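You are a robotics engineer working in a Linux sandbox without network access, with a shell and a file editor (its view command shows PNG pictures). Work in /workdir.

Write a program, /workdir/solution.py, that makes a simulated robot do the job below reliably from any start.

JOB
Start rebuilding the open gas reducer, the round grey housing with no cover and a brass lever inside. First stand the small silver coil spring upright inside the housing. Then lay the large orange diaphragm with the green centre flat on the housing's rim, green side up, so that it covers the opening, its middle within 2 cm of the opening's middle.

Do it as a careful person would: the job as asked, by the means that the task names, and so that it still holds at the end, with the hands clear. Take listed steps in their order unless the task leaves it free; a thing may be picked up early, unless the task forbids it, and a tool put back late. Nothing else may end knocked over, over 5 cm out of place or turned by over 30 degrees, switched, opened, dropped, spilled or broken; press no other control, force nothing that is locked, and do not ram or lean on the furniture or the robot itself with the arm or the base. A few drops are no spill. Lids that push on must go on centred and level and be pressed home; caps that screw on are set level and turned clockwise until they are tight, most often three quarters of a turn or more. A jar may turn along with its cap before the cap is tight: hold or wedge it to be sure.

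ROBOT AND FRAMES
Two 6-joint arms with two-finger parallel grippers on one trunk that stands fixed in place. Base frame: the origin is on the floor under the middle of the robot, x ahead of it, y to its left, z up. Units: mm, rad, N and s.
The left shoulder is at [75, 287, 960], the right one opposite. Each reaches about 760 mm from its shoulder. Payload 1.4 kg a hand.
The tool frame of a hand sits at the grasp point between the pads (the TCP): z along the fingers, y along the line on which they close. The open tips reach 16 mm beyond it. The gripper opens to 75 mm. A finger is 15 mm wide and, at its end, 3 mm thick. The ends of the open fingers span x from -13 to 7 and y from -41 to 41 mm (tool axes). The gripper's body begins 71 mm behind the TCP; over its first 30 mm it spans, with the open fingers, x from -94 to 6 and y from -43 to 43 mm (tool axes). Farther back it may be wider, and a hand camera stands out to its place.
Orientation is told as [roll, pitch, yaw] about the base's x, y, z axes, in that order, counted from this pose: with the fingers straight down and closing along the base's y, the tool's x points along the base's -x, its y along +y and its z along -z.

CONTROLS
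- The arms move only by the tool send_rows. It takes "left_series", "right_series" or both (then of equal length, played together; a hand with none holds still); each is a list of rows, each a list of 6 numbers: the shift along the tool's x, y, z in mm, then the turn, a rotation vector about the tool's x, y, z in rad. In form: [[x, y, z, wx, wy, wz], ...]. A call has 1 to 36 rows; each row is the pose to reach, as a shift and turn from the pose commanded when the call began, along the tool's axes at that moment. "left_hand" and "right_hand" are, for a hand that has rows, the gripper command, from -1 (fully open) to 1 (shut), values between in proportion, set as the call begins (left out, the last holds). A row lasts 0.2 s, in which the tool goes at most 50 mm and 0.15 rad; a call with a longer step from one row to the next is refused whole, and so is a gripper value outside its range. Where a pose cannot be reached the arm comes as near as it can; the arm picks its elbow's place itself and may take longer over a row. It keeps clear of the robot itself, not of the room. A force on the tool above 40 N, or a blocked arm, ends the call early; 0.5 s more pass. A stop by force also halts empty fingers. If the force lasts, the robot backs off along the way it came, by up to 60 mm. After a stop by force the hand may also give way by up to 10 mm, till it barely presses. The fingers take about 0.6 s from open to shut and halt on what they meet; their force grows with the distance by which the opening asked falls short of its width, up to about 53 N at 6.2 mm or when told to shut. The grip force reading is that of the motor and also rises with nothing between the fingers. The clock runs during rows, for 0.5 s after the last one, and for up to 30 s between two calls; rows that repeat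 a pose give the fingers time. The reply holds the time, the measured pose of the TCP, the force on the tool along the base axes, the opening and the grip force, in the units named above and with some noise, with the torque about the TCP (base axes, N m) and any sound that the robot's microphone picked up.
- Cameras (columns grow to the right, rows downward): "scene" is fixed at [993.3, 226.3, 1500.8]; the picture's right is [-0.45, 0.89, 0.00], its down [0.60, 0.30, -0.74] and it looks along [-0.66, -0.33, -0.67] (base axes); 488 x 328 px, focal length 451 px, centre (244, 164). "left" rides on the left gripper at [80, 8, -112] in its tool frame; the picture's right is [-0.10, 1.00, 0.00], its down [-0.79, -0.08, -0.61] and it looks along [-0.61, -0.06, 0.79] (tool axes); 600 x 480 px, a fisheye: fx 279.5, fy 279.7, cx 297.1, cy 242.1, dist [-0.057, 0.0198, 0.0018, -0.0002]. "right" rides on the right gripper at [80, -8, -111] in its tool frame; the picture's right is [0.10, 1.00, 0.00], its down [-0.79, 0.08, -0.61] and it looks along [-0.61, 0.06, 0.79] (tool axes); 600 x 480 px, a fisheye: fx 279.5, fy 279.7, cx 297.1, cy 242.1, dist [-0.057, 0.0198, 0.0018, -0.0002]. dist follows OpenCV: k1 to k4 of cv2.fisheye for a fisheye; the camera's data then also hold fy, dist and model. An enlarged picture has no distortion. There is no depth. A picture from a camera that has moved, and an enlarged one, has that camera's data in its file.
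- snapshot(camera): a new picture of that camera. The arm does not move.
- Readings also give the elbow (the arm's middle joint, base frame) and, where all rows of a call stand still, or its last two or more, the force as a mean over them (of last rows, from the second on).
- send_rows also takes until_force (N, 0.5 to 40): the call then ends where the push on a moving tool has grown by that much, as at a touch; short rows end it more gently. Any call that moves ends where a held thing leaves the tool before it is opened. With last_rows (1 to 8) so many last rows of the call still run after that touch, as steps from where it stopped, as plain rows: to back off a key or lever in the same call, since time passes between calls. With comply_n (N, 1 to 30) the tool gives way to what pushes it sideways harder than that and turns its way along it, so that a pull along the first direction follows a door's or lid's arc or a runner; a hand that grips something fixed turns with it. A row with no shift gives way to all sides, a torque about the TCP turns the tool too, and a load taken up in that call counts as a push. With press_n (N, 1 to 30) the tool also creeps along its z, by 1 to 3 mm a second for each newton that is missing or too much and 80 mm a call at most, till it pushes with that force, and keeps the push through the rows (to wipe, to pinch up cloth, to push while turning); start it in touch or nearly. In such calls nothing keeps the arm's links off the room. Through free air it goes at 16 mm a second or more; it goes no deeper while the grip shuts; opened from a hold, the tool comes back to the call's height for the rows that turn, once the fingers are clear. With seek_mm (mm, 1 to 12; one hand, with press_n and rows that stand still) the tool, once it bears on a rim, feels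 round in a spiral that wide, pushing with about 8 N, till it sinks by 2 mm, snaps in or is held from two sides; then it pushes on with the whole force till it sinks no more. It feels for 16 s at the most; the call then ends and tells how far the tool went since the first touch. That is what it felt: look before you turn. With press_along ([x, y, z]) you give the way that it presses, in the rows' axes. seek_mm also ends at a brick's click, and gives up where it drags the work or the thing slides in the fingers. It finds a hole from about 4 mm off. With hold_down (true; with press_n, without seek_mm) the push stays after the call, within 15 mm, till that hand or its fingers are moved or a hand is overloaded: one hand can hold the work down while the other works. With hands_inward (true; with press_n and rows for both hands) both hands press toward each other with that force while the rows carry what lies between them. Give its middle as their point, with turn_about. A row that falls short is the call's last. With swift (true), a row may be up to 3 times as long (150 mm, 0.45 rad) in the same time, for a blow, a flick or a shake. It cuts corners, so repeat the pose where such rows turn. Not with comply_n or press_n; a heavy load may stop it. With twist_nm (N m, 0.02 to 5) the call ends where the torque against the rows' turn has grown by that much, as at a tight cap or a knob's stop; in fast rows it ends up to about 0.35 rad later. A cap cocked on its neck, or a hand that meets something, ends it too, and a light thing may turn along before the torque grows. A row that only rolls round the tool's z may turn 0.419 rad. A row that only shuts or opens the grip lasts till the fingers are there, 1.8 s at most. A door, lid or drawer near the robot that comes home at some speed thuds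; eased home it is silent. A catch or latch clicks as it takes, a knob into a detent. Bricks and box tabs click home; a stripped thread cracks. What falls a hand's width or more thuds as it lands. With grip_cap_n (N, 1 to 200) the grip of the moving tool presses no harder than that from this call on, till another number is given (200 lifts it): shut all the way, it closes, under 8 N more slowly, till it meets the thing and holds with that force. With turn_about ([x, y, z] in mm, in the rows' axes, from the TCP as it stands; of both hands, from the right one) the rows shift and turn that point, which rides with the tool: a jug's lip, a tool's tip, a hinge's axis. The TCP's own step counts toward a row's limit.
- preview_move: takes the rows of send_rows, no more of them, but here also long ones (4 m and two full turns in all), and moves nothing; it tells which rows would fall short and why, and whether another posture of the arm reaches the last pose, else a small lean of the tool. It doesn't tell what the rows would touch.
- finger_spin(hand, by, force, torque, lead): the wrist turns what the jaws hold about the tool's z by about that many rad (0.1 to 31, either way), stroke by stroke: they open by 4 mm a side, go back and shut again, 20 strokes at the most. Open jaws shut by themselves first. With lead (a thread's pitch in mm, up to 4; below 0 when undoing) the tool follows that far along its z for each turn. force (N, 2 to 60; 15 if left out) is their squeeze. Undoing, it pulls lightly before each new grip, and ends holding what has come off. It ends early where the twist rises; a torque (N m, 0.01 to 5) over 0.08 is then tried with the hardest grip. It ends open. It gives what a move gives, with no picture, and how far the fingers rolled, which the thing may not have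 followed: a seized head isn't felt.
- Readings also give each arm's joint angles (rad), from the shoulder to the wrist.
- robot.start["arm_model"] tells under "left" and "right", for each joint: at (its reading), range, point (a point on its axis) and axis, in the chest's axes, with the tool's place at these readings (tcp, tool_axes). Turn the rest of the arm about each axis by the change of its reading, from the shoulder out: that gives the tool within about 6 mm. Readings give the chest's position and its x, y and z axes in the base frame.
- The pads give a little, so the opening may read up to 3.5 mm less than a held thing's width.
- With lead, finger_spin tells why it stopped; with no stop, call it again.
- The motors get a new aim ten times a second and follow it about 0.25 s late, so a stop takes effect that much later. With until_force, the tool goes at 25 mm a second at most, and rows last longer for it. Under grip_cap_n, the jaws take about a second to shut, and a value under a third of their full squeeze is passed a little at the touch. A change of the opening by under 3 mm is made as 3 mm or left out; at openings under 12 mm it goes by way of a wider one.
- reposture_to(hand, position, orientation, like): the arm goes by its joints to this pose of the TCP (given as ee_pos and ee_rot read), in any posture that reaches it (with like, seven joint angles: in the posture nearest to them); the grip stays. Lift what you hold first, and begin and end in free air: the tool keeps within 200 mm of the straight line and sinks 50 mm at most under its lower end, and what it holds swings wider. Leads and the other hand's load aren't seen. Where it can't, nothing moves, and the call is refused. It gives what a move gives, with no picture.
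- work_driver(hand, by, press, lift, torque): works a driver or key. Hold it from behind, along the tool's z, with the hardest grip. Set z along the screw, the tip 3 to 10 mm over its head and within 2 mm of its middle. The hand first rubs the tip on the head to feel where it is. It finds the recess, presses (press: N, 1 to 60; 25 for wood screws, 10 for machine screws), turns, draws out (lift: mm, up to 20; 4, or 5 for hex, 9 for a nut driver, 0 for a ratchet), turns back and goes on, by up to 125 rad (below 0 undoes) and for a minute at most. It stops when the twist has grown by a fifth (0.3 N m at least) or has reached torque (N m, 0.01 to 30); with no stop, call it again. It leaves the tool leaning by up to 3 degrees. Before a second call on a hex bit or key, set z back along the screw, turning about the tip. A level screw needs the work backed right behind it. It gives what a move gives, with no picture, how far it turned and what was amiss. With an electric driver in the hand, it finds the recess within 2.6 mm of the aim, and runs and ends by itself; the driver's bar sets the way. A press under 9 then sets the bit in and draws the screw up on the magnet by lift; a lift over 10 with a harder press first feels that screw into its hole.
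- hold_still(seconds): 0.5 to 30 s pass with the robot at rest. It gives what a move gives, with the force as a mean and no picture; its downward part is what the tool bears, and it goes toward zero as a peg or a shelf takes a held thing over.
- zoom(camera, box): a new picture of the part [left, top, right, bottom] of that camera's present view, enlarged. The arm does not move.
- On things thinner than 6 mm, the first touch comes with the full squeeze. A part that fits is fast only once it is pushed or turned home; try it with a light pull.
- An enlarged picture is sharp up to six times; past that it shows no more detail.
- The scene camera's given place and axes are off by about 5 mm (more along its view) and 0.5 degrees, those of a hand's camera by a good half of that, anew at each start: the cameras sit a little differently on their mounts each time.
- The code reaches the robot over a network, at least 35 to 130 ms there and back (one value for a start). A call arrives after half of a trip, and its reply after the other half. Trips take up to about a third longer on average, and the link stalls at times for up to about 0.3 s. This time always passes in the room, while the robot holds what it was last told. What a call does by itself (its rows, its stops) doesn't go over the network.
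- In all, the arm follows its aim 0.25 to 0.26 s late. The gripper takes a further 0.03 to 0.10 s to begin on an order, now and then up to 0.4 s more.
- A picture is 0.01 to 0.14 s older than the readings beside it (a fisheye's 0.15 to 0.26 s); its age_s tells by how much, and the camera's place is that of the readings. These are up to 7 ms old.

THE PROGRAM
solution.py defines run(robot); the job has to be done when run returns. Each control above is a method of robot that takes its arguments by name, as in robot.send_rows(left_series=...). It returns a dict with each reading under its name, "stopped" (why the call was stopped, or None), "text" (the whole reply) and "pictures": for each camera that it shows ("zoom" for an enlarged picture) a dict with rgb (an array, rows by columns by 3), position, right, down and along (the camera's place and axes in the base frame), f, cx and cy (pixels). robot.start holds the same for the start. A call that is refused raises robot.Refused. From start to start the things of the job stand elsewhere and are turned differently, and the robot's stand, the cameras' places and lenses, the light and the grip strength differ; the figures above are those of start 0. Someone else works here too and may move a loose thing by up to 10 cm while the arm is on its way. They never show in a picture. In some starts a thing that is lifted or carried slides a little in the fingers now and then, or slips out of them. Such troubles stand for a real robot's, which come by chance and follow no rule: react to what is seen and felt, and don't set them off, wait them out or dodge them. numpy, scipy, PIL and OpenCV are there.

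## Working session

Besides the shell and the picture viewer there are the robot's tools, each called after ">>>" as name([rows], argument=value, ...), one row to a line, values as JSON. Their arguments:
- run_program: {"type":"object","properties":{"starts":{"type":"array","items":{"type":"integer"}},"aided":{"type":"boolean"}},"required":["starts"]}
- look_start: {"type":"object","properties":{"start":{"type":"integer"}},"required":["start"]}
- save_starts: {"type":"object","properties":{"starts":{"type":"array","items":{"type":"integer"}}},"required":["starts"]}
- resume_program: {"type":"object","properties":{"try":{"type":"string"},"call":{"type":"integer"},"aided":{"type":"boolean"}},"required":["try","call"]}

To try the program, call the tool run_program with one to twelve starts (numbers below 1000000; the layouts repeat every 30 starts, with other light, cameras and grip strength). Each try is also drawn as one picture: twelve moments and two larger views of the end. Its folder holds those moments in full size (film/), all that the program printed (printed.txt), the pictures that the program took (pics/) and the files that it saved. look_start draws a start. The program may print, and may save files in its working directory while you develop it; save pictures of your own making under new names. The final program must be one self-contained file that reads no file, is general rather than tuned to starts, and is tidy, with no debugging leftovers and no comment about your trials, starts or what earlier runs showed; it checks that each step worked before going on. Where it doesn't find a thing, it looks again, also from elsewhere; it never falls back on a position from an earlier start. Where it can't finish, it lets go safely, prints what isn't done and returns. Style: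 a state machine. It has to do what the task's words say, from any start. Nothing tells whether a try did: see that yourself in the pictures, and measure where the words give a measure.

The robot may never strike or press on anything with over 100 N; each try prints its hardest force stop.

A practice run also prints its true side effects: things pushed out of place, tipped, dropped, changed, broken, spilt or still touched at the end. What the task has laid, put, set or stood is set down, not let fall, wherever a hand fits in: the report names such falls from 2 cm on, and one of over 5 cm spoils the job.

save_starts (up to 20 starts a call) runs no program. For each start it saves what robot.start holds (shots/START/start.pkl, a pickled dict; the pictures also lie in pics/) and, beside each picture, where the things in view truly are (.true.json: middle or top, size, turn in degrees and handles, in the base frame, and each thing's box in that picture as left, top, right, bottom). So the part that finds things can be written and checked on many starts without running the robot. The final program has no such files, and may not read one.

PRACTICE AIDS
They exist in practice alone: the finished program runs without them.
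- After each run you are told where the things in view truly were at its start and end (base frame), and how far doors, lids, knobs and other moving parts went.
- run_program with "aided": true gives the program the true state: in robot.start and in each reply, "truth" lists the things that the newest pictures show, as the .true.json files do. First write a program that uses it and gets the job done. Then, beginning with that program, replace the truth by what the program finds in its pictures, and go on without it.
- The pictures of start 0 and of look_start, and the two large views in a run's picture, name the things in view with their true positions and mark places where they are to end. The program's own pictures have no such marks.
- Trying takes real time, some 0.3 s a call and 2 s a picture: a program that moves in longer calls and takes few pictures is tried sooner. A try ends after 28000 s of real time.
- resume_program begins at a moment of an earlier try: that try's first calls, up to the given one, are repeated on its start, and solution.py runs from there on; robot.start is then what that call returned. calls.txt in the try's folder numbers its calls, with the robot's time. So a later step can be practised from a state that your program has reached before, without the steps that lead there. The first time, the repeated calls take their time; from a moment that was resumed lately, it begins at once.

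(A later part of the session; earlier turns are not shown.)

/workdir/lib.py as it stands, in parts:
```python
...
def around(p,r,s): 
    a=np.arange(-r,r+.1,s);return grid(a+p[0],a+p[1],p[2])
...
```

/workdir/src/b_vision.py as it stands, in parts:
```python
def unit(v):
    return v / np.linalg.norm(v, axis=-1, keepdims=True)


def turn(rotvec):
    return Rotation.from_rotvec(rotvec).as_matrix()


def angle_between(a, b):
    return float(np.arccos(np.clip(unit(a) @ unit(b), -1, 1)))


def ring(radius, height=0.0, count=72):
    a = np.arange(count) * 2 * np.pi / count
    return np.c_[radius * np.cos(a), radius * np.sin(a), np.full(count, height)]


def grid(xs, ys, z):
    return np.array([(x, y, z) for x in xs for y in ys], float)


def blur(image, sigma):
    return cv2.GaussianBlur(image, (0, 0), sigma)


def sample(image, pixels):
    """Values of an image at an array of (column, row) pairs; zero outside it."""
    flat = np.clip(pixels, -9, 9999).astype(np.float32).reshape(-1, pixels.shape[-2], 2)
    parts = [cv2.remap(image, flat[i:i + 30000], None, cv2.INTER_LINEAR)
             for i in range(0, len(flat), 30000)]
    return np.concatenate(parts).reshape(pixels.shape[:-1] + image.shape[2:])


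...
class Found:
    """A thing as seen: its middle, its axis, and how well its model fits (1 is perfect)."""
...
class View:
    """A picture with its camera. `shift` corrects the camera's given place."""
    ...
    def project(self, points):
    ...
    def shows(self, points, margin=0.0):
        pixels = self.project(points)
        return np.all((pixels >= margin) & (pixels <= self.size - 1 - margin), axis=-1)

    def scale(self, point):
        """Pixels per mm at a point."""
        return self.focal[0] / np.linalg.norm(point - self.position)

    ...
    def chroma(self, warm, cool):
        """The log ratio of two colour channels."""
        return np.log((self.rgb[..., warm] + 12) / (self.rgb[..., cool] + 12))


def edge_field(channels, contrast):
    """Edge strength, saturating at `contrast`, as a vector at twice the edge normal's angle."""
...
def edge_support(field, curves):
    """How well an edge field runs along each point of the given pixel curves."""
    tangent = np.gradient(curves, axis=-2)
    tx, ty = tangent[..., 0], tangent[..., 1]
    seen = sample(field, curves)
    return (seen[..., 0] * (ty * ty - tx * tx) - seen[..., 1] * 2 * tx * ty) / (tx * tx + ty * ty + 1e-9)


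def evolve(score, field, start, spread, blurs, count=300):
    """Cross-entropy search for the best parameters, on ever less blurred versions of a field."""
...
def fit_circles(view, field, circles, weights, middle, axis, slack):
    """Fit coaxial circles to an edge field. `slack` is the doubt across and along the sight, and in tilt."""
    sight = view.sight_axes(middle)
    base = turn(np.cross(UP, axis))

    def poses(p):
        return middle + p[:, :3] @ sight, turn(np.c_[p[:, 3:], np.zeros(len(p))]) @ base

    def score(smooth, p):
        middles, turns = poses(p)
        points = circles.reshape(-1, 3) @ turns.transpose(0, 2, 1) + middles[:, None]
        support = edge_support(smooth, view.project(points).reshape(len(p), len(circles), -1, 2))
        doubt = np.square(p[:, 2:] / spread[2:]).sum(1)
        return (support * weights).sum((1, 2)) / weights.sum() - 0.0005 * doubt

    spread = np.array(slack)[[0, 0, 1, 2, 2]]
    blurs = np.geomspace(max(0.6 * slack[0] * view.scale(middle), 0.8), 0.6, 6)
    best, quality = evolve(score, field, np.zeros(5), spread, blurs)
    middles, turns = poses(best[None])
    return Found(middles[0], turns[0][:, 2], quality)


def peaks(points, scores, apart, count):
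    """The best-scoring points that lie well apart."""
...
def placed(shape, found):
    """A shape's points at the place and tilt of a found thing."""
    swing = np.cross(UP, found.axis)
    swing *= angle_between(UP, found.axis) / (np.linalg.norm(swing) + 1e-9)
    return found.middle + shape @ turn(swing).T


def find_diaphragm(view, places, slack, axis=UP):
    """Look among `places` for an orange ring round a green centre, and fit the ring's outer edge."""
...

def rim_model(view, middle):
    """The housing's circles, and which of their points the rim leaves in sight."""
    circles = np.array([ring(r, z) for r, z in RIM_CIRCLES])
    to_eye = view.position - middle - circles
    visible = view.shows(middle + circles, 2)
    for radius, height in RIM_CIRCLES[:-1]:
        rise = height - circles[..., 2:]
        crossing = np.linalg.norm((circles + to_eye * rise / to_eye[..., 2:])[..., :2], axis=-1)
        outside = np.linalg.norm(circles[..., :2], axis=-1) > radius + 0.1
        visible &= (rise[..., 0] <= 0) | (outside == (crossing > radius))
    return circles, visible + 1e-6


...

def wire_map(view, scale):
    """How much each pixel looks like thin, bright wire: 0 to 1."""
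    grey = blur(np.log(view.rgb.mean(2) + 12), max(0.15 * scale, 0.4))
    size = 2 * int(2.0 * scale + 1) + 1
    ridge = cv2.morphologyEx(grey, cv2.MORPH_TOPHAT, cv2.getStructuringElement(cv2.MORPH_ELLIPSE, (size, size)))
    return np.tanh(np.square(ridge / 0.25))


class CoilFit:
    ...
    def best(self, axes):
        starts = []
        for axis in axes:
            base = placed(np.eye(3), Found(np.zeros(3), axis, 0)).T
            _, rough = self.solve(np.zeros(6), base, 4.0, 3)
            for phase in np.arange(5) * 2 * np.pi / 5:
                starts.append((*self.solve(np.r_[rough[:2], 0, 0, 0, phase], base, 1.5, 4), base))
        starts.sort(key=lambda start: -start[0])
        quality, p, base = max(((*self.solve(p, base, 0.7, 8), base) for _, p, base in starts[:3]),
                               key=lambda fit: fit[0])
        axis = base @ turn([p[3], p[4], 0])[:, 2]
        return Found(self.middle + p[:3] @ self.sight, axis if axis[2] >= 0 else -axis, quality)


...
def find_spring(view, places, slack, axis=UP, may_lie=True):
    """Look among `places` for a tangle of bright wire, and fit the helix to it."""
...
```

View /workdir/pics/m.png

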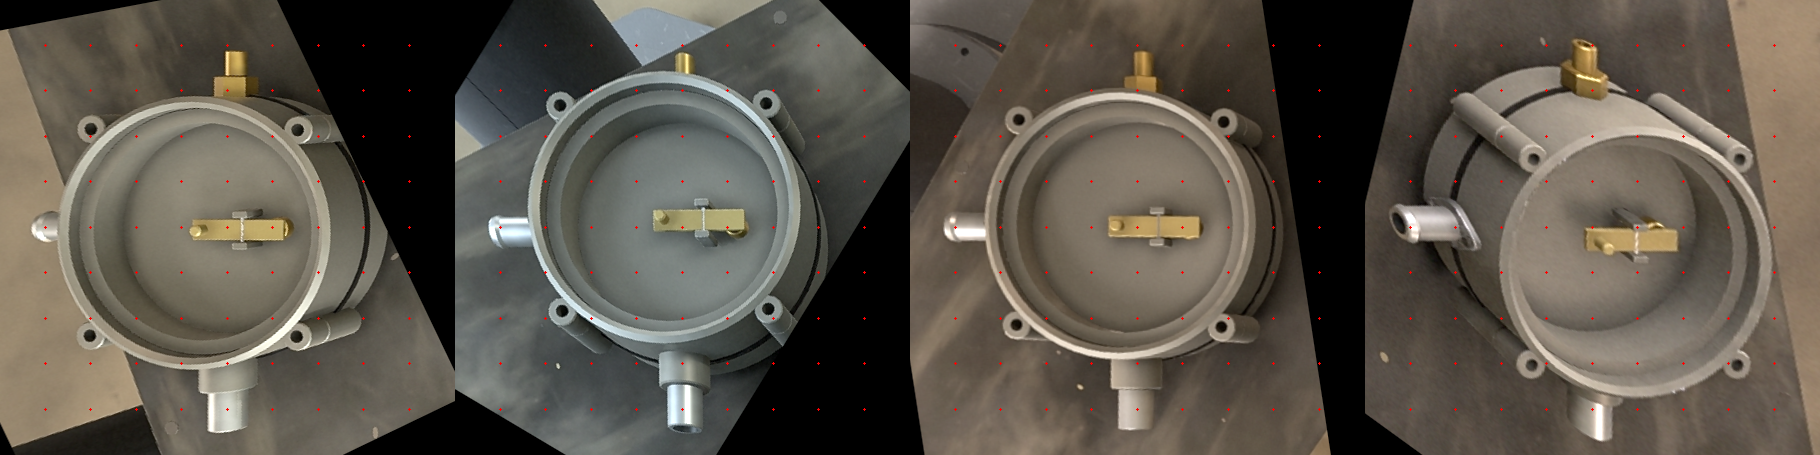

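```bash
cd /workdir; cat > src/a_head.py <<'EOF'
"""Stand the coil spring in the open gas reducer, then lay the diaphragm on its rim.

The scene camera finds the things roughly. Each grasp and each setting-down is then steered by the
hand's own camera, which fits a model of the thing and compares it with the fingertips, and ends
by touch. Where no single arm reaches both the thing and the housing, one arm first sets the thing
down within reach of the other. Lengths are in mm, angles in rad.
"""
from dataclasses import dataclass

import cv2
import numpy as np
from scipy import ndimage
from scipy.spatial.transform import Rotation

UP = np.array([0.0, 0.0, 1.0])
LEVEL = np.array([1.0, 1.0, 0.0])
BENCH_Z = 800.0

# The spring, about its middle.
SPRING_HALF = 8.5
COIL_RADIUS = 7.9
COIL_TURNS = (0.0, 0.7, 3.5, 4.2)
COIL_HEIGHTS = (-7.85, -7.35, 7.35, 7.85)

# The diaphragm, about the middle of its orange face.
DISC_RADIUS = 69.0
ORANGE_RADIUS = 65.9
DISC_THICKNESS = 3.0
PLATE_HEIGHT = 2.5
STUD_TOP = 14.0

# The housing, about the middle of its rim, with x along the lever.
RIM_Z = BENCH_Z + 52.6
RIM_CREST = 2.3
FLOOR_DEPTH = 25.6
LEVER_DEPTH = 13.5
BORE_RADIUS = 58.1
RIM_CIRCLES = ((72.0, 0.0), (69.2, RIM_CREST), (66.4, 0.0), (BORE_RADIUS, -6.2), (BORE_RADIUS, -FLOOR_DEPTH))
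HOUSING_RODS = (  # The lever, its posts, the ports and the lugs, as (end, end, radius).
    ((-8, 0, -14), (33, 0, -14), 7), ((-8, 0, -22), (33, 0, -22), 7), ((15, -7, -16), (15, 7, -16), 7),
    ((0, 70, -33), (0, 90, -33), 11), ((-70, 0, -20), (-97, 0, -20), 10), ((0, -70, -24), (0, -100, -24), 14),
    *(((x, y, -50), (x, y, -8), 9) for x in (-55, 55) for y in (-55, 55)))

# The arms, and the gripper in its tool frame.
ARM_BASES = {"left": np.array([60.0, 300.0, 960.0]), "right": np.array([60.0, -300.0, 960.0])}
MAX_STRETCH = 497.0
FINGERS_DOWN = np.diag([-1.0, 1.0, -1.0])
FULL_OPENING = 75.0
TIP_CORNERS = np.array([[6.0, 0.0, 15.7], [-5.5, 0.0, 15.2]])
FINGER_EDGES = (  # As (end, end), with y counted from the pad.
    ((6, 0, 14.8), (6, 1.8, -25.2)), ((6, 1.55, 14.8), (6, 2.85, -25.2)), ((6, 0, 15.8), (6, 2.5, 15.8)),
    ((6, 3.05, 14.8), (6, 7.3, -10.2)), ((6, 7.3, -10.2), (6, 11.4, -21.2)),
    ((6, 0, 14.8), (-5.5, 0.05, 15.1)), ((-5.5, 0.05, 15.1), (-35.5, 1.6, -15.2)))
EOF
python3 - <<'EOF'
s=open('/workdir/src/b_vision.py').read()
s=s.replace('''def ring(radius''','''def swing_onto(a, b):
    """The shortest turn that takes direction a to direction b."""
    normal = np.cross(a, b)
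    return turn(normal * angle_between(a, b) / (np.linalg.norm(normal) + 1e-12))


def ring(radius''',1)
s=s.replace('''def blur(image''','''def around(point, reach, step):
    steps = np.arange(-reach, reach + 1, step)
    return grid(point[0] + steps, point[1] + steps, point[2])


def blur(image''',1)
s=s.replace('''    swing = np.cross(UP, found.axis)
    swing *= angle_between(UP, found.axis) / (np.linalg.norm(swing) + 1e-9)
    return found.middle + shape @ turn(swing).T''','''    return found.middle + shape @ swing_onto(UP, found.axis).T''')
s=s.replace("base = placed(np.eye(3), Found(np.zeros(3), axis, 0)).T","base = swing_onto(UP, axis)")
s=s.replace("base = turn(np.cross(UP, axis))","base = swing_onto(UP, axis)")
a=s.index('def rim_model');b=s.index('def wire_map')
s=s[:a]+'''def rim_model(view, middle, cover):
    """The housing's circles, and which of their points the rim and a covering diaphragm leave in sight."""
    circles = np.array([ring(r, z) for r, z in RIM_CIRCLES])
    to_eye = view.position - middle - circles
    visible = view.shows(middle + circles, 2)
    for radius, height in RIM_CIRCLES[:-1]:
        rise = height - circles[..., 2:]
        crossing = np.linalg.norm((circles + to_eye * rise / to_eye[..., 2:])[..., :2], axis=-1)
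        outside = np.linalg.norm(circles[..., :2], axis=-1) > radius + 0.1
        visible &= (rise[..., 0] <= 0) | (outside == (crossing > radius))
    if cover is not None:
        from_cover = middle + circles - cover.middle
        crossing = from_cover - to_eye * ((from_cover @ cover.axis) / (to_eye @ cover.axis))[..., None]
        visible &= np.linalg.norm(crossing, axis=-1) > DISC_RADIUS + 4
    return circles, visible + 1e-6


def find_lever(view, rim):
    """The direction from the housing's middle to its brass lever, and how much it stands out in colour."""
    brass = view.chroma(0, 2) + view.chroma(1, 2)
    bar = grid(np.arange(-10, 37, 3), (-4, 0, 4), -LEVER_DEPTH)
    headings = np.arange(0, 2 * np.pi, 0.05)
    bars = bar @ turn(np.outer(headings, UP)).transpose(0, 2, 1)
    match = sample(brass, view.project(placed(bars, rim))).mean(1)
    floor = np.median(sample(brass, view.project(placed(ring(30, -FLOOR_DEPTH), rim))))
    heading = headings[np.argmax(ndimage.uniform_filter1d(match, 5, mode="wrap"))]
    return np.array([np.cos(heading), np.sin(heading), 0.0]), match.max() - floor


def find_housing(view, places, slack, cover=None):
    """Look among `places` for the rim's circles, and fit them. Unless covered, the lever must show too."""
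    field = edge_field([np.log(view.rgb.mean(2) + 12)], 0.03)
    if cover is not None:
        outline = view.project(placed(ring(DISC_RADIUS + 1.5, -1), cover)).round().astype(np.int32)
        field[cv2.fillPoly(np.zeros(field.shape[:2], np.uint8), [outline], 1) > 0] = 0
    coarse = blur(field, max(0.4 * slack[0] * view.scale(places.mean(0)), 0.7))
    outline = np.array([ring(r, z, 40) for r, z in RIM_CIRCLES[:4]])
    match = edge_support(coarse, view.project(places[:, None, None] + outline)).mean((1, 2))
    fits = []
    for place in peaks(places, match, 8, 3):
        rim = fit_circles(view, field, *rim_model(view, place, cover), place, UP, slack)
        rim = fit_circles(view, field, *rim_model(view, rim.middle, cover), rim.middle, rim.axis, (1.5, 4.0, 0.015))
        lever, brass = find_lever(view, rim)
        rim.lever = lever if cover is None else None
        if rim.quality > 0.35 and (cover is not None or brass > 0.25):
            fits.append(rim)
    return max(fits, key=lambda rim: rim.quality, default=None)


'''+s[b:]
open('/workdir/src/b_vision.py','w').write(s)
EOF
cat > src/c_hand.py <<'EOF'


class Interrupted(Exception):
    """A move ended early: the hand met something, or lost what it held."""


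def finger_edges(opening, count):
    edges = np.array([np.linspace(a, b, count) for a, b in FINGER_EDGES]) + [0, opening / 2, 0]
    return np.concatenate([edges, edges * [1, -1, 1]])


def hand_outline(opening):
    """Points on the fingers, the gripper's body and the camera, in the tool frame."""
    backs = [np.linspace(a, b, 5) + [0, opening / 2, 0] for a, b in (
        ((6, 11, -21), (6, 26, -55)), ((-5.5, 3, 15), (-35, 11, -15)), ((-35, 11, -15), (-75, 20, -55)))]
    fingers = np.concatenate(backs)
    body = grid(np.linspace(-94, 6, 4), np.linspace(-43, 43, 4), -71)
    camera = grid((70, 95), (-20, 0, 20), -100)
    return np.concatenate([finger_edges(opening, 4).reshape(-1, 3), fingers, fingers * [1, -1, 1], body, camera])


class Hand:
    """One arm with its gripper and camera.

    `position` and `axes` are the readings as corrected by what the camera has seen of things that
    stand level at a known height. `aim` and `aim_axes` are the uncorrected pose last commanded.
    """

    def __init__(self, robot, side):
        self.robot, self.side, self.base = robot, side, ARM_BASES[side]
        self.skew, self.lift = np.eye(3), np.zeros(3)
        self.read(robot.start)
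        self.aim, self.aim_axes = self.read_position, self.read_axes
        self.lens = robot.start["pictures"][side]
        view = View(self.lens)
        self.mount = (view.position - self.read_position) @ self.read_axes
        self.mount_axes = view.axes @ self.read_axes
        self.mount_known = False

    def read(self, reply):
        self.read_position = np.array(reply[f"{self.side}_ee_pos"])
        self.read_axes = Rotation.from_euler("xyz", reply[f"{self.side}_ee_rot"]).as_matrix() @ FINGERS_DOWN
        self.opening = reply[f"{self.side}_width"]

    @property
    def position(self):
        return self.read_position + self.lift

    @property
    def axes(self):
        return self.read_axes @ self.skew

    @property
    def lag(self):
        return self.read_position - self.aim

    def facing(self, point, lean, swing=0.0):
        """Tool axes with the fingers leaning away from the arm's base by `lean`, turned aside by `swing`."""
        out = point - self.base
        return turn(UP * (np.arctan2(out[1], out[0]) + swing)) @ turn([0, -lean, 0]) @ FINGERS_DOWN

    def reaches(self, position, axes, spare=0.0):
        axes = axes @ self.skew.T
        roll_joint = position - self.lift - axes @ [43.2, 0, 166.6]
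        out = unit((roll_joint - self.base) * LEVEL)
        across = np.cross(UP, out)
        wrist = roll_joint - 74 * unit(axes[:, 2] - across * (axes[:, 2] @ across))
        stretch = np.linalg.norm(wrist - self.base - 20 * out)
        return 200 < stretch < MAX_STRETCH + spare and axes[:, 1] @ across > -0.3

    def send(self, poses, opening=None, rest=1, **options):
        """Command a list of uncorrected (position, axes), then rest for some rows."""
        poses = poses + poses[-1:] * rest
        if opening is not None:
            options[f"{self.side}_hand"] = float(np.clip(1 - 2 * opening / FULL_OPENING, -1, 1))
        for first in range(0, len(poses), 36):
            part = poses[first:first + 36]
            rows = [np.r_[(position - self.aim) @ self.aim_axes,
                          Rotation.from_matrix(self.aim_axes.T @ axes).as_rotvec()].tolist()
                    for position, axes in part]
            reply = self.robot.send_rows(**{f"{self.side}_series": rows}, **options)
            self.read(reply)
            self.aim, self.aim_axes = part[-1]
            if reply["stopped"] or np.linalg.norm(self.lag) > 40:
                self.aim, self.aim_axes = self.read_position, self.read_axes
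                raise Interrupted(reply["stopped"] or "the arm fell short")

    def follow(self, poses, step=25.0, **options):
        """Move through corrected (position, axes) poses, in even rows."""
        position, axes = self.aim, self.aim_axes
        rows = []
        for goal, goal_axes in poses:
            shift = goal - self.lift - position
            twist = Rotation.from_matrix(axes.T @ goal_axes @ self.skew.T).as_rotvec()
            count = int(max(np.linalg.norm(shift) / step, np.linalg.norm(twist) / (0.004 * step))) + 1
            rows += [(position + shift * k / count, axes @ turn(twist * k / count)) for k in range(1, count + 1)]
            position, axes = rows[-1]
        self.send(rows, **options)

    def go(self, position, axes=None, **options):
        self.follow([(position, self.aim_axes @ self.skew if axes is None else axes)], **options)

    def nudge(self, shift, **options):
        """Shift the commanded pose."""
        self.go(self.aim + self.lift + shift, step=10.0, **options)

    def settle(self, position, axes=None, tolerance=1.0):
        """Go to a pose, and take up what the soft joints leave over."""
        self.go(position - self.lag, axes, step=10.0)
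        for _ in range(5):
            error = position - self.position
            if np.abs(error).max() < tolerance:
                break
            self.nudge(0.9 * error)

    def lower(self, position, touch):
        """Sink straight to a place in short steps. With `touch`, go on until the hand bears on something."""
        stalled = 0
        for _ in range(30):
            error = position - self.position
            if not touch and error[2] > -0.8:
                return
            drop = np.clip(-0.7 * error[2], 3.5 if touch else 1.0, 10.0)
            height = self.position[2]
            self.nudge(np.clip(0.7 * error, -3, 3) * LEVEL * (not stalled) - drop * UP)
            stalled = stalled + 1 if height - self.position[2] < 0.3 * drop else 0
            near = self.position[2] - position[2] < 4
            if stalled >= 2 and self.lag[2] > (9 if near else 20):
                self.nudge(UP * (self.lag[2] - 4))
                return
            if self.position[2] < position[2] - 15:
                break
        raise Interrupted("nothing to touch where it was expected")

    def grip(self, opening, force=200):
        self.send([(self.aim, self.aim_axes)], opening, rest=5, grip_cap_n=force)

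    def view_of(self, picture):
        view = View(picture)
        view.position, view.axes = self.position + self.axes @ self.mount, self.mount_axes @ self.axes.T
        return view

    def look(self):
        return self.view_of(self.robot.snapshot(camera=self.side)["pictures"][self.side])

    def close_up(self, point, radius):
        return self.view_of(enlarge(self.robot, self.side, self.view_of(self.lens), point, radius))

    def calibrate(self):
        """Find where the camera sits on its mount, from the outline of the open fingers."""
        view = self.close_up(self.position, 58)
        edges = finger_edges(self.opening, 12)

        def score(field, shifts):
            points = self.position + (edges - shifts[:, None, None]) @ self.axes.T
            return edge_support(field, view.project(points)).mean((1, 2))

        field = edge_field([np.log(view.rgb.mean(2) + 12)], 0.03)
        shift, quality = evolve(score, field, np.zeros(3), (4, 3, 4), np.geomspace(9, 0.6, 8))
        log(self.side, "mount", shift, quality)
        if quality > 0.33:
            self.mount, self.mount_known = self.mount + shift, True

    def align(self, found, height):
        """Correct the readings by a thing that stands level with its middle at this height; gives it anew."""
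        level = swing_onto(found.axis, UP)
        middle = self.position + level @ (found.middle - self.position)
        self.skew = self.read_axes.T @ level @ self.axes
        self.lift = self.lift + UP * (height - middle[2])
        return Found(middle * LEVEL + UP * height, UP, found.quality, found.lever)


def enlarge(robot, camera, view, point, radius):
    """An enlarged picture that shows `radius` mm all round a point."""
    half = int(np.clip(radius * view.scale(point), 25, view.size.min() // 2))
    u, v = np.clip(view.project(point), half, view.size - half).astype(int).tolist()
    return robot.zoom(camera=camera, box=[u - half, v - half, u + half, v + half])["pictures"]["zoom"]
EOF
cat > src/d_plan.py <<'EOF'


@dataclass
class Part:
    """A thing to be moved, and how it is held."""
    name: str
    foot: float          # From its middle down to what it stands on.
    tip_height: float    # From its middle up to the fingertips that hold it.
    top: float           # From its middle up to its top.
    radius: float
    opening: float       # Of the fingers, before the grasp.
    widths: tuple        # Of the fingers, while they hold it.
    force: float

    def outline(self):
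        return np.concatenate([ring(self.radius, -self.foot, 24), ring(min(self.radius, 8.5), self.top, 8)])


SPRING = Part("spring", SPRING_HALF, -4.5, SPRING_HALF, SPRING_HALF, 34.0, (11.0, 21.0), 20.0)
DIAPHRAGM = Part("diaphragm", DISC_THICKNESS, PLATE_HEIGHT, STUD_TOP, DISC_RADIUS, 30.0, (3.0, 14.0), 40.0)
LEANS = np.radians(np.arange(10, 47, 2))
SAFE_TIP_Z = RIM_Z + 28


def block_distance(radial, height, radii, heights):
    """The distance to a ring of rectangular section; negative inside."""
    gaps = np.stack([np.maximum(radii[0] - radial, radial - radii[1]),
                     np.maximum(heights[0] - height, height - heights[1])])
    return np.linalg.norm(np.maximum(gaps, 0), axis=0) + np.minimum(gaps.max(0), 0)


def clearance(points, rim, others=()):
    """The least distance from the points to the housing's wall and fittings and to (part, found) pairs."""
    local = (points - rim.middle) @ np.c_[rim.lever, np.cross(UP, rim.lever), UP]
    radial = np.linalg.norm(local[..., :2], axis=-1)
    gaps = [block_distance(radial, local[..., 2], (BORE_RADIUS, 73), (-60, RIM_CREST))]
    for a, b, radius in HOUSING_RODS:
        rod = np.subtract(b, a)
        share = np.clip((local - a) @ rod / (rod @ rod), 0, 1)
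        gaps.append(np.linalg.norm(local - a - share[..., None] * rod, axis=-1) - radius)
    for part, found in others:
        height = (points - found.middle) @ found.axis
        radial = np.linalg.norm(points - found.middle - height[..., None] * found.axis, axis=-1)
        gaps.append(block_distance(radial, height, (-99, part.radius), (-part.foot, min(part.top, 6.0))))
        gaps.append(block_distance(radial, height, (-99, 8.5), (-part.foot, part.top)))
    return np.min(gaps, axis=0).min(-1)


def tip_drop(axes, up=UP):
    """How far the fingers' lowest corner lies below the TCP."""
    return -(TIP_CORNERS @ axes.T @ up).min()


def grasp_position(part, middle, axes, up=UP):
    """Where the TCP has to be for the pads' ends to close on a part."""
    nip = axes @ [-0.5, 0, 15]
    return middle - (nip - up * (nip @ up)) + up * (part.tip_height + tip_drop(axes, up))


def least_lean(hand, part, middle, rise, swing=0.0):
    """The least lean with which a hand can hold a part at a place and raise it from there."""
    for lean in LEANS:
        axes = hand.facing(middle, lean, swing)
        if hand.reaches(grasp_position(part, middle, axes) + rise * UP, axes):
            return lean
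    return np.inf


def skim(start, goal, shape, rim, others, margin):
    """Waypoints from start to goal, as low as lets `shape` (points about the TCP) pass with a margin."""
    count = int(np.linalg.norm((goal - start) * LEVEL) / 12) + 2
    path = np.linspace(start * LEVEL, goal * LEVEL, count)
    heights = np.arange(min(start[2], goal[2]), RIM_Z + 90, 3.0)
    free = clearance(path[:, None, None] + heights[:, None, None] * UP + shape, rim, others) >= margin
    free &= heights + shape[:, 2].min() >= BENCH_Z + margin
    from_above = np.cumprod(free[:, ::-1], axis=1).sum(1)
    lowest = heights[-np.maximum(from_above, 1)]
    lowest[-1] = max(lowest[-1], goal[2])
    apart = np.abs(np.arange(count)[:, None] - np.arange(count))
    path[:, 2] = (lowest - 9.0 * np.maximum(apart - 1, 0)).max(1)
    return path
EOF
cat > src/e_job.py <<'EOF'


class Job:
    """The state machine: each state is a method that gives the name of the next one."""

    def __init__(self, robot):
        self.robot = robot
        self.hands = [Hand(robot, side) for side in ARM_BASES]
        self.hand = self.hands[0]
        self.part = SPRING
        self.rim = None
        self.seen = {}
        self.relay = None
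        self.lean = 0.0
        self.held = None

    def run(self):
        state = "survey"
        for _ in range(80):
            log("STATE", state, self.part.name, self.hand.side)
            try:
                state = getattr(self, state)()
            except Interrupted as stop:
                print(f"Interrupted in {state}: {stop}")
                state = "finish"
            if state is None:
                return

    @property
    def found(self):
        return self.seen[self.part.name]

    def others(self):
        return [(part, self.seen[part.name]) for part in (SPRING, DIAPHRAGM)
                if part is not self.part and self.seen.get(part.name)]

    def park(self, hand):
        spot = hand.base + [240, 30 * np.sign(hand.base[1]), 50]
        if np.linalg.norm(hand.position - spot) > 30:
            hand.go(spot, hand.facing(spot, 0.1), step=40.0, opening=FULL_OPENING)

    def survey(self):
        scene = View(self.robot.start["pictures"]["scene"])
        self.rim = find_housing(scene, grid(np.arange(280, 720, 4), np.arange(-450, 450, 4), RIM_Z), (3, 6, 0.005))
        self.seen["diaphragm"] = find_diaphragm(
            scene, grid(np.arange(280, 720, 6), np.arange(-450, 450, 6), BENCH_Z + DISC_THICKNESS), (4, 8, 0.01))
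        unseen = grid(np.arange(300, 680, 3), np.arange(-450, 400, 3), BENCH_Z + SPRING_HALF)
        unseen = unseen[scene.shows(unseen, 3)]
        likely = (self.rim.middle + self.seen["diaphragm"].middle) / 2
        while len(unseen):
            point = unseen[np.argmin(np.linalg.norm(unseen - likely, axis=1))]
            view = View(enlarge(self.robot, "scene", scene, point, 115))
            self.seen["spring"] = find_spring(view, unseen, (3, 5, 0.02))
            if self.seen["spring"]:
                break
            unseen = unseen[~view.shows(unseen, 20) & (np.linalg.norm(unseen - point, axis=1) > 40)]
        log("rim", self.rim, self.seen)
        self.rim = Found(self.rim.middle * LEVEL + RIM_Z * UP, UP, 1, self.rim.lever)
        for part in (SPRING, DIAPHRAGM):
            self.seen[part.name] = Found(self.seen[part.name].middle * LEVEL + (BENCH_Z + part.foot) * UP, UP, 1)
        for hand in self.hands:
            self.park(hand)
            hand.calibrate()
        return "plan"

    def destination(self):
        """Roughly where the part's middle is to be set down."""
        if self.relay is not None:
            return self.relay
        return self.rim.middle + UP * (RIM_CREST + self.part.foot)

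    def plan(self):
        part, start = self.part, self.found.middle
        self.relay = None
        goal = self.destination()
        options = []
        for hand, other in (self.hands, self.hands[::-1]):
            pick = least_lean(hand, part, start, 30)
            options.append((max(pick, least_lean(hand, part, goal, 25)), hand, None))
            away = (start - goal) * LEVEL
            for distance in np.arange(part.radius + 122, np.linalg.norm(away) - 30, 10):
                spot = goal * LEVEL + unit(away) * distance + UP * (BENCH_Z + part.foot)
                if clearance(spot + part.outline(), self.rim, self.others()) < 10:
                    continue
                leans = (pick, least_lean(hand, part, spot, 30),
                         least_lean(other, part, spot, 30), least_lean(other, part, goal, 25))
                options.append((max(leans) + 0.3, hand, spot))
        cost, hand, self.relay = min(options, key=lambda option: option[0])
        log("plan", hand.side, np.degrees(cost), self.relay)
        if hand is not self.hand:
            self.park(self.hand)
        self.hand = hand
        return "approach"

    def grasp_axes(self):
        """Tool axes that reach both the part and its destination, and keep the hand clear."""
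        hand, part, found = self.hand, self.part, self.found
        at_goal = least_lean(hand, part, self.destination(), 25)
        options = []
        for swing in np.radians(np.arange(-90, 91, 15)):
            lean = min(max(at_goal, least_lean(hand, part, found.middle, 30, swing)), LEANS[-1])
            axes = hand.facing(found.middle, lean, swing)
            position = grasp_position(part, found.middle, axes)
            room = clearance(position + hand_outline(part.opening) @ axes.T, self.rim, self.others())
            cost = lean + 0.2 * abs(swing) + 0.1 * max(12 - room, 0) + 2 * (not hand.reaches(position, axes, 8))
            options.append((cost, lean, axes))
        _, self.lean, axes = min(options, key=lambda option: option[0])
        return axes

    def sight(self, expected, reach, slack):
        """Look for the part near where it is expected, with the hand's camera."""
        hand = self.hand
        if self.part is DIAPHRAGM:
            return find_diaphragm(hand.look(), around(expected.middle, reach, 5), slack, expected.axis)
        view = hand.look() if reach > 40 else hand.close_up(expected.middle, 20 + reach / 2)
        return find_spring(view, around(expected.middle, reach, 2), slack, expected.axis)

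    def approach(self):
        hand, part = self.hand, self.part
        axes = self.grasp_axes()
        hover = grasp_position(part, self.found.middle, axes) * LEVEL + UP * (SAFE_TIP_Z + tip_drop(axes))
        hover -= 25 * unit((hover - hand.base) * LEVEL)
        hand.go(hover, axes, step=35.0, opening=part.opening, rest=2)
        for gap, reach in ((40, 150), (20, 30), (20, 20)):
            found = self.sight(self.found, reach, (6, 15, 0.1))
            if found is None and reach < 100:
                found = self.sight(self.found, 150, (6, 15, 0.1))
            log("sight", found)
            if found is None:
                return "finish"
            found = hand.align(found, BENCH_Z + part.foot)
            moved = np.linalg.norm(found.middle - self.found.middle)
            self.seen[part.name] = found
            log("aligned", found.middle, moved, hand.lift, np.degrees(Rotation.from_matrix(hand.skew).as_rotvec()))
            if moved > 30:
                hand.go(hand.position * LEVEL + UP * hover[2])
                return "plan"
            if reach > 20:
                axes = self.grasp_axes()
                hand.settle(grasp_position(part, found.middle, axes) + gap * UP, axes, 3.0)
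        return "grasp"

    def grasp(self):
        hand, part = self.hand, self.part
        target = grasp_position(part, self.found.middle, hand.axes)
        hand.lower(target, touch=part is DIAPHRAGM)
        found = self.sight(self.found, 10, (2, 5, 0.03))
        log("lean", np.degrees(self.lean), "down", hand.position - target, "seen", found and grasp_position(part, found.middle, hand.axes) - hand.position)
        hand.grip(0, part.force)
        log("width", hand.opening)
        local = (self.found.middle - hand.position) @ hand.axes
        hand.go(hand.position + 20 * UP, step=5.0, rest=2)
        found = self.sight(Found(hand.position + hand.axes @ local, UP, 1), 10, (3, 6, 0.1))
        log("width", hand.opening, "held", found, found and (found.middle - hand.position) @ hand.axes - local)
        if found is None or not part.widths[0] < hand.opening < part.widths[1]:
            return "finish"
        self.hold(found)
        return "carry"

    def hold(self, found):
        hand = self.hand
        self.held = Found((found.middle - hand.position) @ hand.axes, found.axis @ hand.axes, found.quality)

    def in_hand(self):
        hand = self.hand
        return Found(hand.position + hand.axes @ self.held.middle, hand.axes @ self.held.axis, 1)

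    def levelled(self, axes):
        return swing_onto(axes @ self.held.axis, UP) @ axes

    def setting_pose(self):
        """Where the part's middle is to go, and the tool axes for it."""
        hand, part = self.hand, self.part
        goal = self.destination()
        if part is DIAPHRAGM or self.relay is not None:
            return goal, self.levelled(hand.facing(goal, self.lean))
        options = []
        out = unit((goal - hand.base) * LEVEL)
        for offset in np.concatenate([ring(r, -FLOOR_DEPTH + part.foot, 24) for r in (26, 32)]):
            spot = self.rim.middle + offset
            for swing in (-0.3, 0.0, 0.3):
                axes = self.levelled(hand.facing(spot, self.lean, swing))
                position = spot - axes @ self.held.middle
                points = np.concatenate([position + hand_outline(28) @ axes.T, spot + part.outline()])
                cost = (-min(clearance(points, self.rim), 13) + 3 * abs(swing) + 0.2 * max(-5 - offset @ out, 0)
                        + 0.02 * abs(offset @ out) + 8 * (not hand.reaches(position + 45 * UP, axes, 3)))
                options.append((cost, spot, axes))
        log("spot cost", min(o[0] for o in options))
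        return min(options, key=lambda option: option[0])[1:]

    def carry(self):
        hand, part = self.hand, self.part
        goal, axes = self.setting_pose()
        above = (goal if self.relay is not None else goal * LEVEL + self.destination()[2] * UP) + 18 * UP
        end = above - axes @ self.held.middle
        shapes = [np.concatenate([hand_outline(hand.opening) @ a.T, a @ self.held.middle + part.outline()])
                  for a in (hand.axes, axes)]
        path = skim(hand.position, end, np.concatenate(shapes), self.rim, self.others(), 14)
        twist = Rotation.from_matrix(hand.axes.T @ axes).as_rotvec()
        hand.follow([(point + 4 * UP, hand.axes @ turn(twist * share))
                     for point, share in zip(path, np.linspace(0, 1, len(path)))], step=20.0, rest=2)
        self.goal, self.goal_axes = goal, axes
        return "set_down"

    def set_down(self):
        hand, part = self.hand, self.part
        if self.relay is None:
            for gap in (18, 12, None):
                found = self.sight(self.in_hand(), 10, (3, 6, 0.1))
                if found is None:
                    return "finish"
                self.hold(found)
                rim = find_housing(hand.look(), around(self.rim.middle, 28, 3), (4, 10, 0.04),
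                                   found if part is DIAPHRAGM else None)
                log("held", self.held, "rim", rim)
                if rim is None:
                    return "finish"
                rim.lever = self.rim.lever if rim.lever is None else rim.lever
                offset = self.goal - self.rim.middle
                self.rim = hand.align(rim, RIM_Z)
                log("aligned", self.rim.middle, hand.lift, np.degrees(Rotation.from_matrix(hand.skew).as_rotvec()))
                self.goal = self.rim.middle + offset
                if gap == 18:
                    self.goal, self.goal_axes = self.setting_pose()
                if gap:
                    height = (self.destination() + gap * UP) if gap == 18 or part is DIAPHRAGM else self.goal + 14 * UP
                    hand.settle(self.goal * LEVEL + height * UP - self.goal_axes @ self.held.middle, self.goal_axes, 1.5)
        target = self.goal - hand.axes @ self.held.middle
        hand.lower(target, touch=True)
        log("down", hand.position - target, hand.opening)
        expected = self.in_hand()
        hand.grip(hand.opening + 12)
        hand.go(hand.position + 45 * UP, step=8.0, rest=2)
        found = self.sight(expected, 20, (3, 6, 0.1))
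        log("placed", found, found and found.middle - self.goal)
        if found is None:
            return "finish"
        self.seen[part.name] = found
        if self.relay is not None:
            self.seen[part.name] = hand.align(found, BENCH_Z + part.foot)
            return "plan"
        if part is DIAPHRAGM:
            return "finish"
        hand.go(hand.position + 20 * UP - 40 * unit((hand.position - hand.base) * LEVEL))
        self.part = DIAPHRAGM
        return "plan"

    def finish(self):
        self.park(self.hand)
        return None


def run(robot):
    Job(robot).run()
EOF
cat > src/f_debug.py <<'EOF'


np.set_printoptions(precision=2, suppress=True, linewidth=200)
_LOG = []


def log(*args):
    with open("log.txt", "a") as f:
        print(*[round(float(a), 2) if isinstance(a, (float, np.floating)) else a for a in args], file=f)


Found.__repr__ = lambda s: f"<{s.middle} ax{s.axis} q{s.quality:.2f}>"
_send = Hand.send


def _logged_send(self, poses, opening=None, rest=1, **options):
    try:
        _send(self, poses, opening, rest, **options)
    finally:
        log("   .", self.side[0], len(poses), self.read_position, "lag", self.lag, "w", self.opening)


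Hand.send = _logged_send
EOF
cat > build.sh <<'EOF'
cd /workdir; cat src/*.py > solution.py; python3 -m py_compile solution.py
EOF
sh build.sh
```

```text
(no output)
```

>>> run_program(starts=[13])

```text
start 13: the program ran to its end; ended at 90 s after 60 calls; force stops 0; side effects: big diaphragm was dropped, not set down; big diaphragm doesn't lie flat; orange diaphragm was let fall 6 cm into its place; picture: runs/008_start13/film.png
truly, at the start (base frame, mm): idle spring middle [375.0, -183.0, 808.0], turned -84.0 degrees; reducer two top [434.0, 149.0, 830.0], turned 160.0 degrees; orange diaphragm middle [392.0, -78.0, 808.0], turned 76.0 degrees; open reducer rim top [434.0, 149.0, 854.0], turned -165.0 degrees; reducer valve lever middle [445.0, 145.0, 840.0], turned to -0.0 degrees (shut 0.0, open 14.0); flat gas reducer middle [417.0, 148.0, 827.0], turned 160.0 degrees; thread tape spool middle [645.0, -290.0, 813.0], turned -80.0 degrees
truly, at the end (base frame, mm): idle spring middle [467.0, 172.0, 838.0], turned -43.0 degrees; reducer two top [434.0, 149.0, 830.0], turned 160.0 degrees; orange diaphragm middle [414.0, 11.0, 833.0], turned 97.0 degrees; open reducer rim top [434.0, 149.0, 854.0], turned -165.0 degrees; reducer valve lever middle [445.0, 145.0, 840.0], turned to -0.0 degrees (shut 0.0, open 14.0); flat gas reducer middle [417.0, 148.0, 827.0], turned 160.0 degrees; thread tape spool middle [645.0, -290.0, 813.0], turned -80.0 degrees; teal solenoid coil middle [645.0, -402.0, 825.0], turned -125.0 degrees; black knurled idle screw middle [707.0, -331.0, 912.0], turned 168.0 degrees; cotton waste wad middle [672.0, 358.0, 820.0]
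truly, parts that move: reducer valve lever turns from 0 (shut) to 14 (open) degrees: -0 at the start, -0 to -0 on the way, -0 at the end; probe rod slides from -85 (shut) to 0 (open) mm: -0 at the start, -0 to -0 on the way, -0 at the end
Interrupted in carry: the arm fell short
```

```bash
cd /workdir; ls; cat runs/008_start13/log.txt; cat runs/008_start13/printed.txt; cat runs/008_start13/calls.txt | cut -c1-200
```

```text
__pycache__
base_x.py
build.sh
dev.py
kin.py
lib.py
mont.py
pics
runs
shots
solution.py
src
start0
t1.py
t2.py
tmp.py
STATE survey spring left
rim <[440.68 153.71 851.54] ax[-0.02 -0.02  1.  ] q0.65> {'diaphragm': <[403.91 -72.55 806.87] ax[-0.01  0.01  1.  ] q0.58>, 'spring': <[ 366.61 -185.39  785.5 ] ax[ 0.   -0.03  1.  ] q0.61>}
   . l 6 [ 298.1  332.7 1009. ] lag [-1.9  2.7 -1. ] w 75.0
left mount [0.6  0.04 1.61] 0.45
   . r 6 [ 298.8 -332.8 1010.3] lag [-1.2 -2.8  0.3] w 75.0
right mount [-1.51 -1.3  -0.1 ] 0.66
STATE plan spring left
plan left 26.0 None
STATE approach spring left
   . l 15 [ 348.7 -157.5  902.5] lag [-0.8   0.82  5.16] w 34.0
sight <[ 365.82 -194.12  824.42] ax[0.04 0.06 1.  ] q0.86>
aligned [ 368.74 -189.28  808.5 ] 4.44 [  0.     0.   -14.51] [-3.29  1.81  1.65]
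   . l 5 [ 364.7 -183.1  874.3] lag [-0.85  0.67  4.27] w 34.0
sight <[ 371.7  -189.58  806.73] ax[-0.02  0.01  1.  ] q0.96>
aligned [ 370.84 -189.28  808.5 ] 2.1 [  0.     0.   -12.61] [-2.76  2.58  1.34]
   . l 3 [ 365.5 -182.8  854. ] lag [-2.42  1.22  4.92] w 34.0
sight <[ 370.62 -189.59  808.34] ax[ 0.01 -0.02  1.  ] q0.95>
aligned [ 371.   -190.29  808.5 ] 1.03 [  0.     0.   -12.66] [-2.65  1.19  1.33]
STATE grasp spring left
   . l 2 [ 367.1 -185.4  847.7] lag [-1.93 -0.52  8.62] w 34.0
   . l 2 [ 367.5 -185.6  836. ] lag [-1.53 -1.69  6.92] w 34.0
   . l 1 [ 367.9 -185.5  834. ] lag [-0.85 -2.69  6.77] w 34.0
lean 26.0 down [ 0.81 -1.47  0.65] seen [-0.76  1.21 -1.72]
   . l 1 [ 367.2 -184.4  829.8] lag [-1.55 -1.59  2.57] w 16.3
width 16.3
   . l 5 [ 366.8 -184.6  847.7] lag [-0.4 -0.2 -2.1] w 16.3
width 16.3 held <[ 370.95 -190.88  826.34] ax[0.07 0.09 0.99] q0.80> [-0.52  0.11  0.27]
STATE carry spring left
spot cost -2.88
   . l 33 [439.4 184.  899.5] lag [-2.35 -1.59 -7.48] w 16.3
STATE set_down spring left
held <[-6.52 -0.06 17.52] ax[-0.55  0.12 -0.83] q0.72> rim <[436.57 146.34 844.89] ax[-0.02  0.    1.  ] q0.58>
aligned [435.87 146.43 852.6 ] [ 0.    0.   -4.92] [-2.49  2.15  1.33]
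spot cost -3.29
   . l 5 [438.5 178.9 901.2] lag [-0.91 -0.19 -3.51] w 16.3
   . l 1 [438.3 176.7 899.9] lag [ 0.18 -1.13 -1.23] w 16.3
   . l 1 [436.4 178.4 896.4] lag [-0.6  -0.16 -2.33] w 16.3
held <[-3.35  0.07 12.6 ] ax[-0.9   0.08  0.43] q0.69> rim <[435.48 144.51 853.97] ax[-0.  0.  1.] q0.55>
aligned [435.35 144.62 852.6 ] [ 0.   0.  -6.2] [-2.56  2.38  1.4 ]
   . l 4 [444.4 173.4 872.3] lag [ 2.1  -0.99  5.71] w 16.3
   . l 1 [441.4 174.5 864.2] lag [ 1.53 -0.63  4.84] w 16.3
held <[-0.03  0.1   5.71] ax[-0.93  0.    0.36] q0.80> rim <[434.58 143.95 852.41] ax[ 0. -0.  1.] q0.46>
aligned [434.59 143.93 852.6 ] [ 0.    0.   -6.12] [-2.41  2.21  1.28]
   . l 2 [444.2 173.5 853.3] lag [1.33 0.11 3.94] w 16.3
   . l 1 [447.1 172.1 852.6] lag [ 2.03 -0.25  8.14] w 16.3
   . l 1 [450.2 170.8 851.9] lag [ 5.13 -1.55 11.86] w 16.3
   . l 1 [453.  170.1 852. ] lag [ 7.93 -2.25 15.89] w 16.3
   . l 1 [455.6 169.1 851.5] lag [10.53 -3.25 19.38] w 16.3
   . l 1 [457.1 168.6 851.5] lag [12.03 -3.75 23.03] w 16.3
   . l 2 [454.7 169.2 852.9] lag [ 9.63 -3.15  5.4 ] w 16.3
down [ 7.36 -2.82  6.61] 16.3
   . l 1 [455.2 171.4 853.4] lag [10.13 -0.95  5.9 ] w 28.3
   . l 7 [452.2 171.9 891.5] lag [-3.   0.5 -6.9] w 28.3
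placed <[467.61 168.62 837.2 ] ax[ 0.9  -0.28  0.33] q0.87> [17.02 -3.02  1.7 ]
   . l 2 [418.4 183.5 911.6] lag [ 4.22 -0.82  0.1 ] w 28.3
STATE plan diaphragm left
plan left 10.0 None
STATE approach diaphragm left
   . l 7 [385.7 -49.9 908.9] lag [0.85 2.01 5.68] w 28.3
sight <[388.99 -88.83 800.42] ax[0.01 0.03 1.  ] q0.48>
aligned [390.31 -85.95 803.  ] 19.09 [ 0.    0.   -2.54] [-4.02  2.86  1.6 ]
   . l 6 [389.3 -82.8 863.1] lag [1.86 2.81 4.23] w 28.3
sight <[388.86 -87.74 804.66] ax[-0.01  0.    1.  ] q0.45>
aligned [388.28 -87.72 803.  ] 2.69 [ 0.    0.   -4.21] [-3.6   3.27  1.5 ]
   . l 2 [385.  -86.3 843.3] lag [0.58 1.86 1.32] w 28.3
sight <[388.52 -88.13 804.47] ax[-0. -0.  1.] q0.43>
aligned [388.41 -88.21 803.  ] 0.5 [ 0.    0.   -5.68] [-3.39  3.28  1.46]
STATE grasp diaphragm left
   . l 2 [385.7 -87.8 835.4] lag [0.2  0.05 3.42] w 28.3
   . l 1 [386.  -87.1 830.7] lag [-0.08 -0.61  4.13] w 28.3
   . l 1 [386.4 -86.9 830.1] lag [-0.05 -1.29  7.03] w 28.3
   . l 1 [386.2 -87.  829.6] lag [-0.25 -1.39 10.03] w 28.3
   . l 1 [386.2 -86.8 829.9] lag [-0.25 -1.19  4.3 ] w 28.3
lean 10.0 down [-0.33 -0.95  2.24] seen [ 0.88  1.71 -2.91]
   . l 1 [388.  -85.1 830.7] lag [1.55 0.51 5.1 ] w 5.8
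width 5.8
   . l 6 [388.3 -83.9 850.5] lag [ 0.3  1.2 -0.2] w 5.8
width 5.8 held <[391.35 -95.31 803.26] ax[0.01 0.5  0.86] q0.26> [-4.86 -3.4  20.64]
STATE carry diaphragm left
   . l 21 [415.1  -0.8 911.4] lag [0. 0. 0.] w 5.8
STATE finish diaphragm left
   . l 10 [ 294.1  336.5 1035.1] lag [-5.9   6.5  19.42] w 75.0
Interrupted in carry: the arm fell short
1 2.3 s zoom
2 3.6 s zoom
3 5.1 s zoom
4 8.4 s send_rows
5 8.6 s zoom
6 10.8 s send_rows
7 10.9 s zoom
8 15.2 s send_rows
9 15.3 s snapshot
10 17.3 s send_rows
11 17.4 s zoom
12 19.1 s send_rows
13 19.2 s zoom
14 20.7 s send_rows
15 22.1 s send_rows
16 23.1 s send_rows
17 23.3 s zoom
18 26.6 s send_rows
19 28.6 s send_rows
20 28.8 s zoom
21 37.5 s send_rows
22 37.7 s zoom
23 38.6 s snapshot
24 42.2 s send_rows
25 43.2 s send_rows
26 44.3 s send_rows
27 44.4 s zoom
28 45.3 s snapshot
29 48.7 s send_rows
30 49.7 s send_rows
31 49.8 s zoom
32 50.7 s snapshot
33 53.6 s send_rows
34 54.6 s send_rows
35 55.6 s send_rows
36 56.7 s send_rows
37 57.7 s send_rows
38 58.9 s send_rows
39 60.1 s send_rows
40 62.2 s send_rows
41 64.6 s send_rows
42 64.7 s zoom
43 66.3 s send_rows
44 68.8 s send_rows
45 68.9 s snapshot
46 71.2 s send_rows
47 71.3 s snapshot
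48 72.8 s send_rows
49 72.9 s snapshot
50 74.3 s send_rows
51 75.3 s send_rows
52 76.4 s send_rows
53 77.4 s send_rows
54 78.4 s send_rows
55 78.7 s snapshot
56 82.0 s send_rows
57 84.2 s send_rows
58 84.3 s snapshot
59 87.5 s send_rows
60 90.3 s send_rows
```

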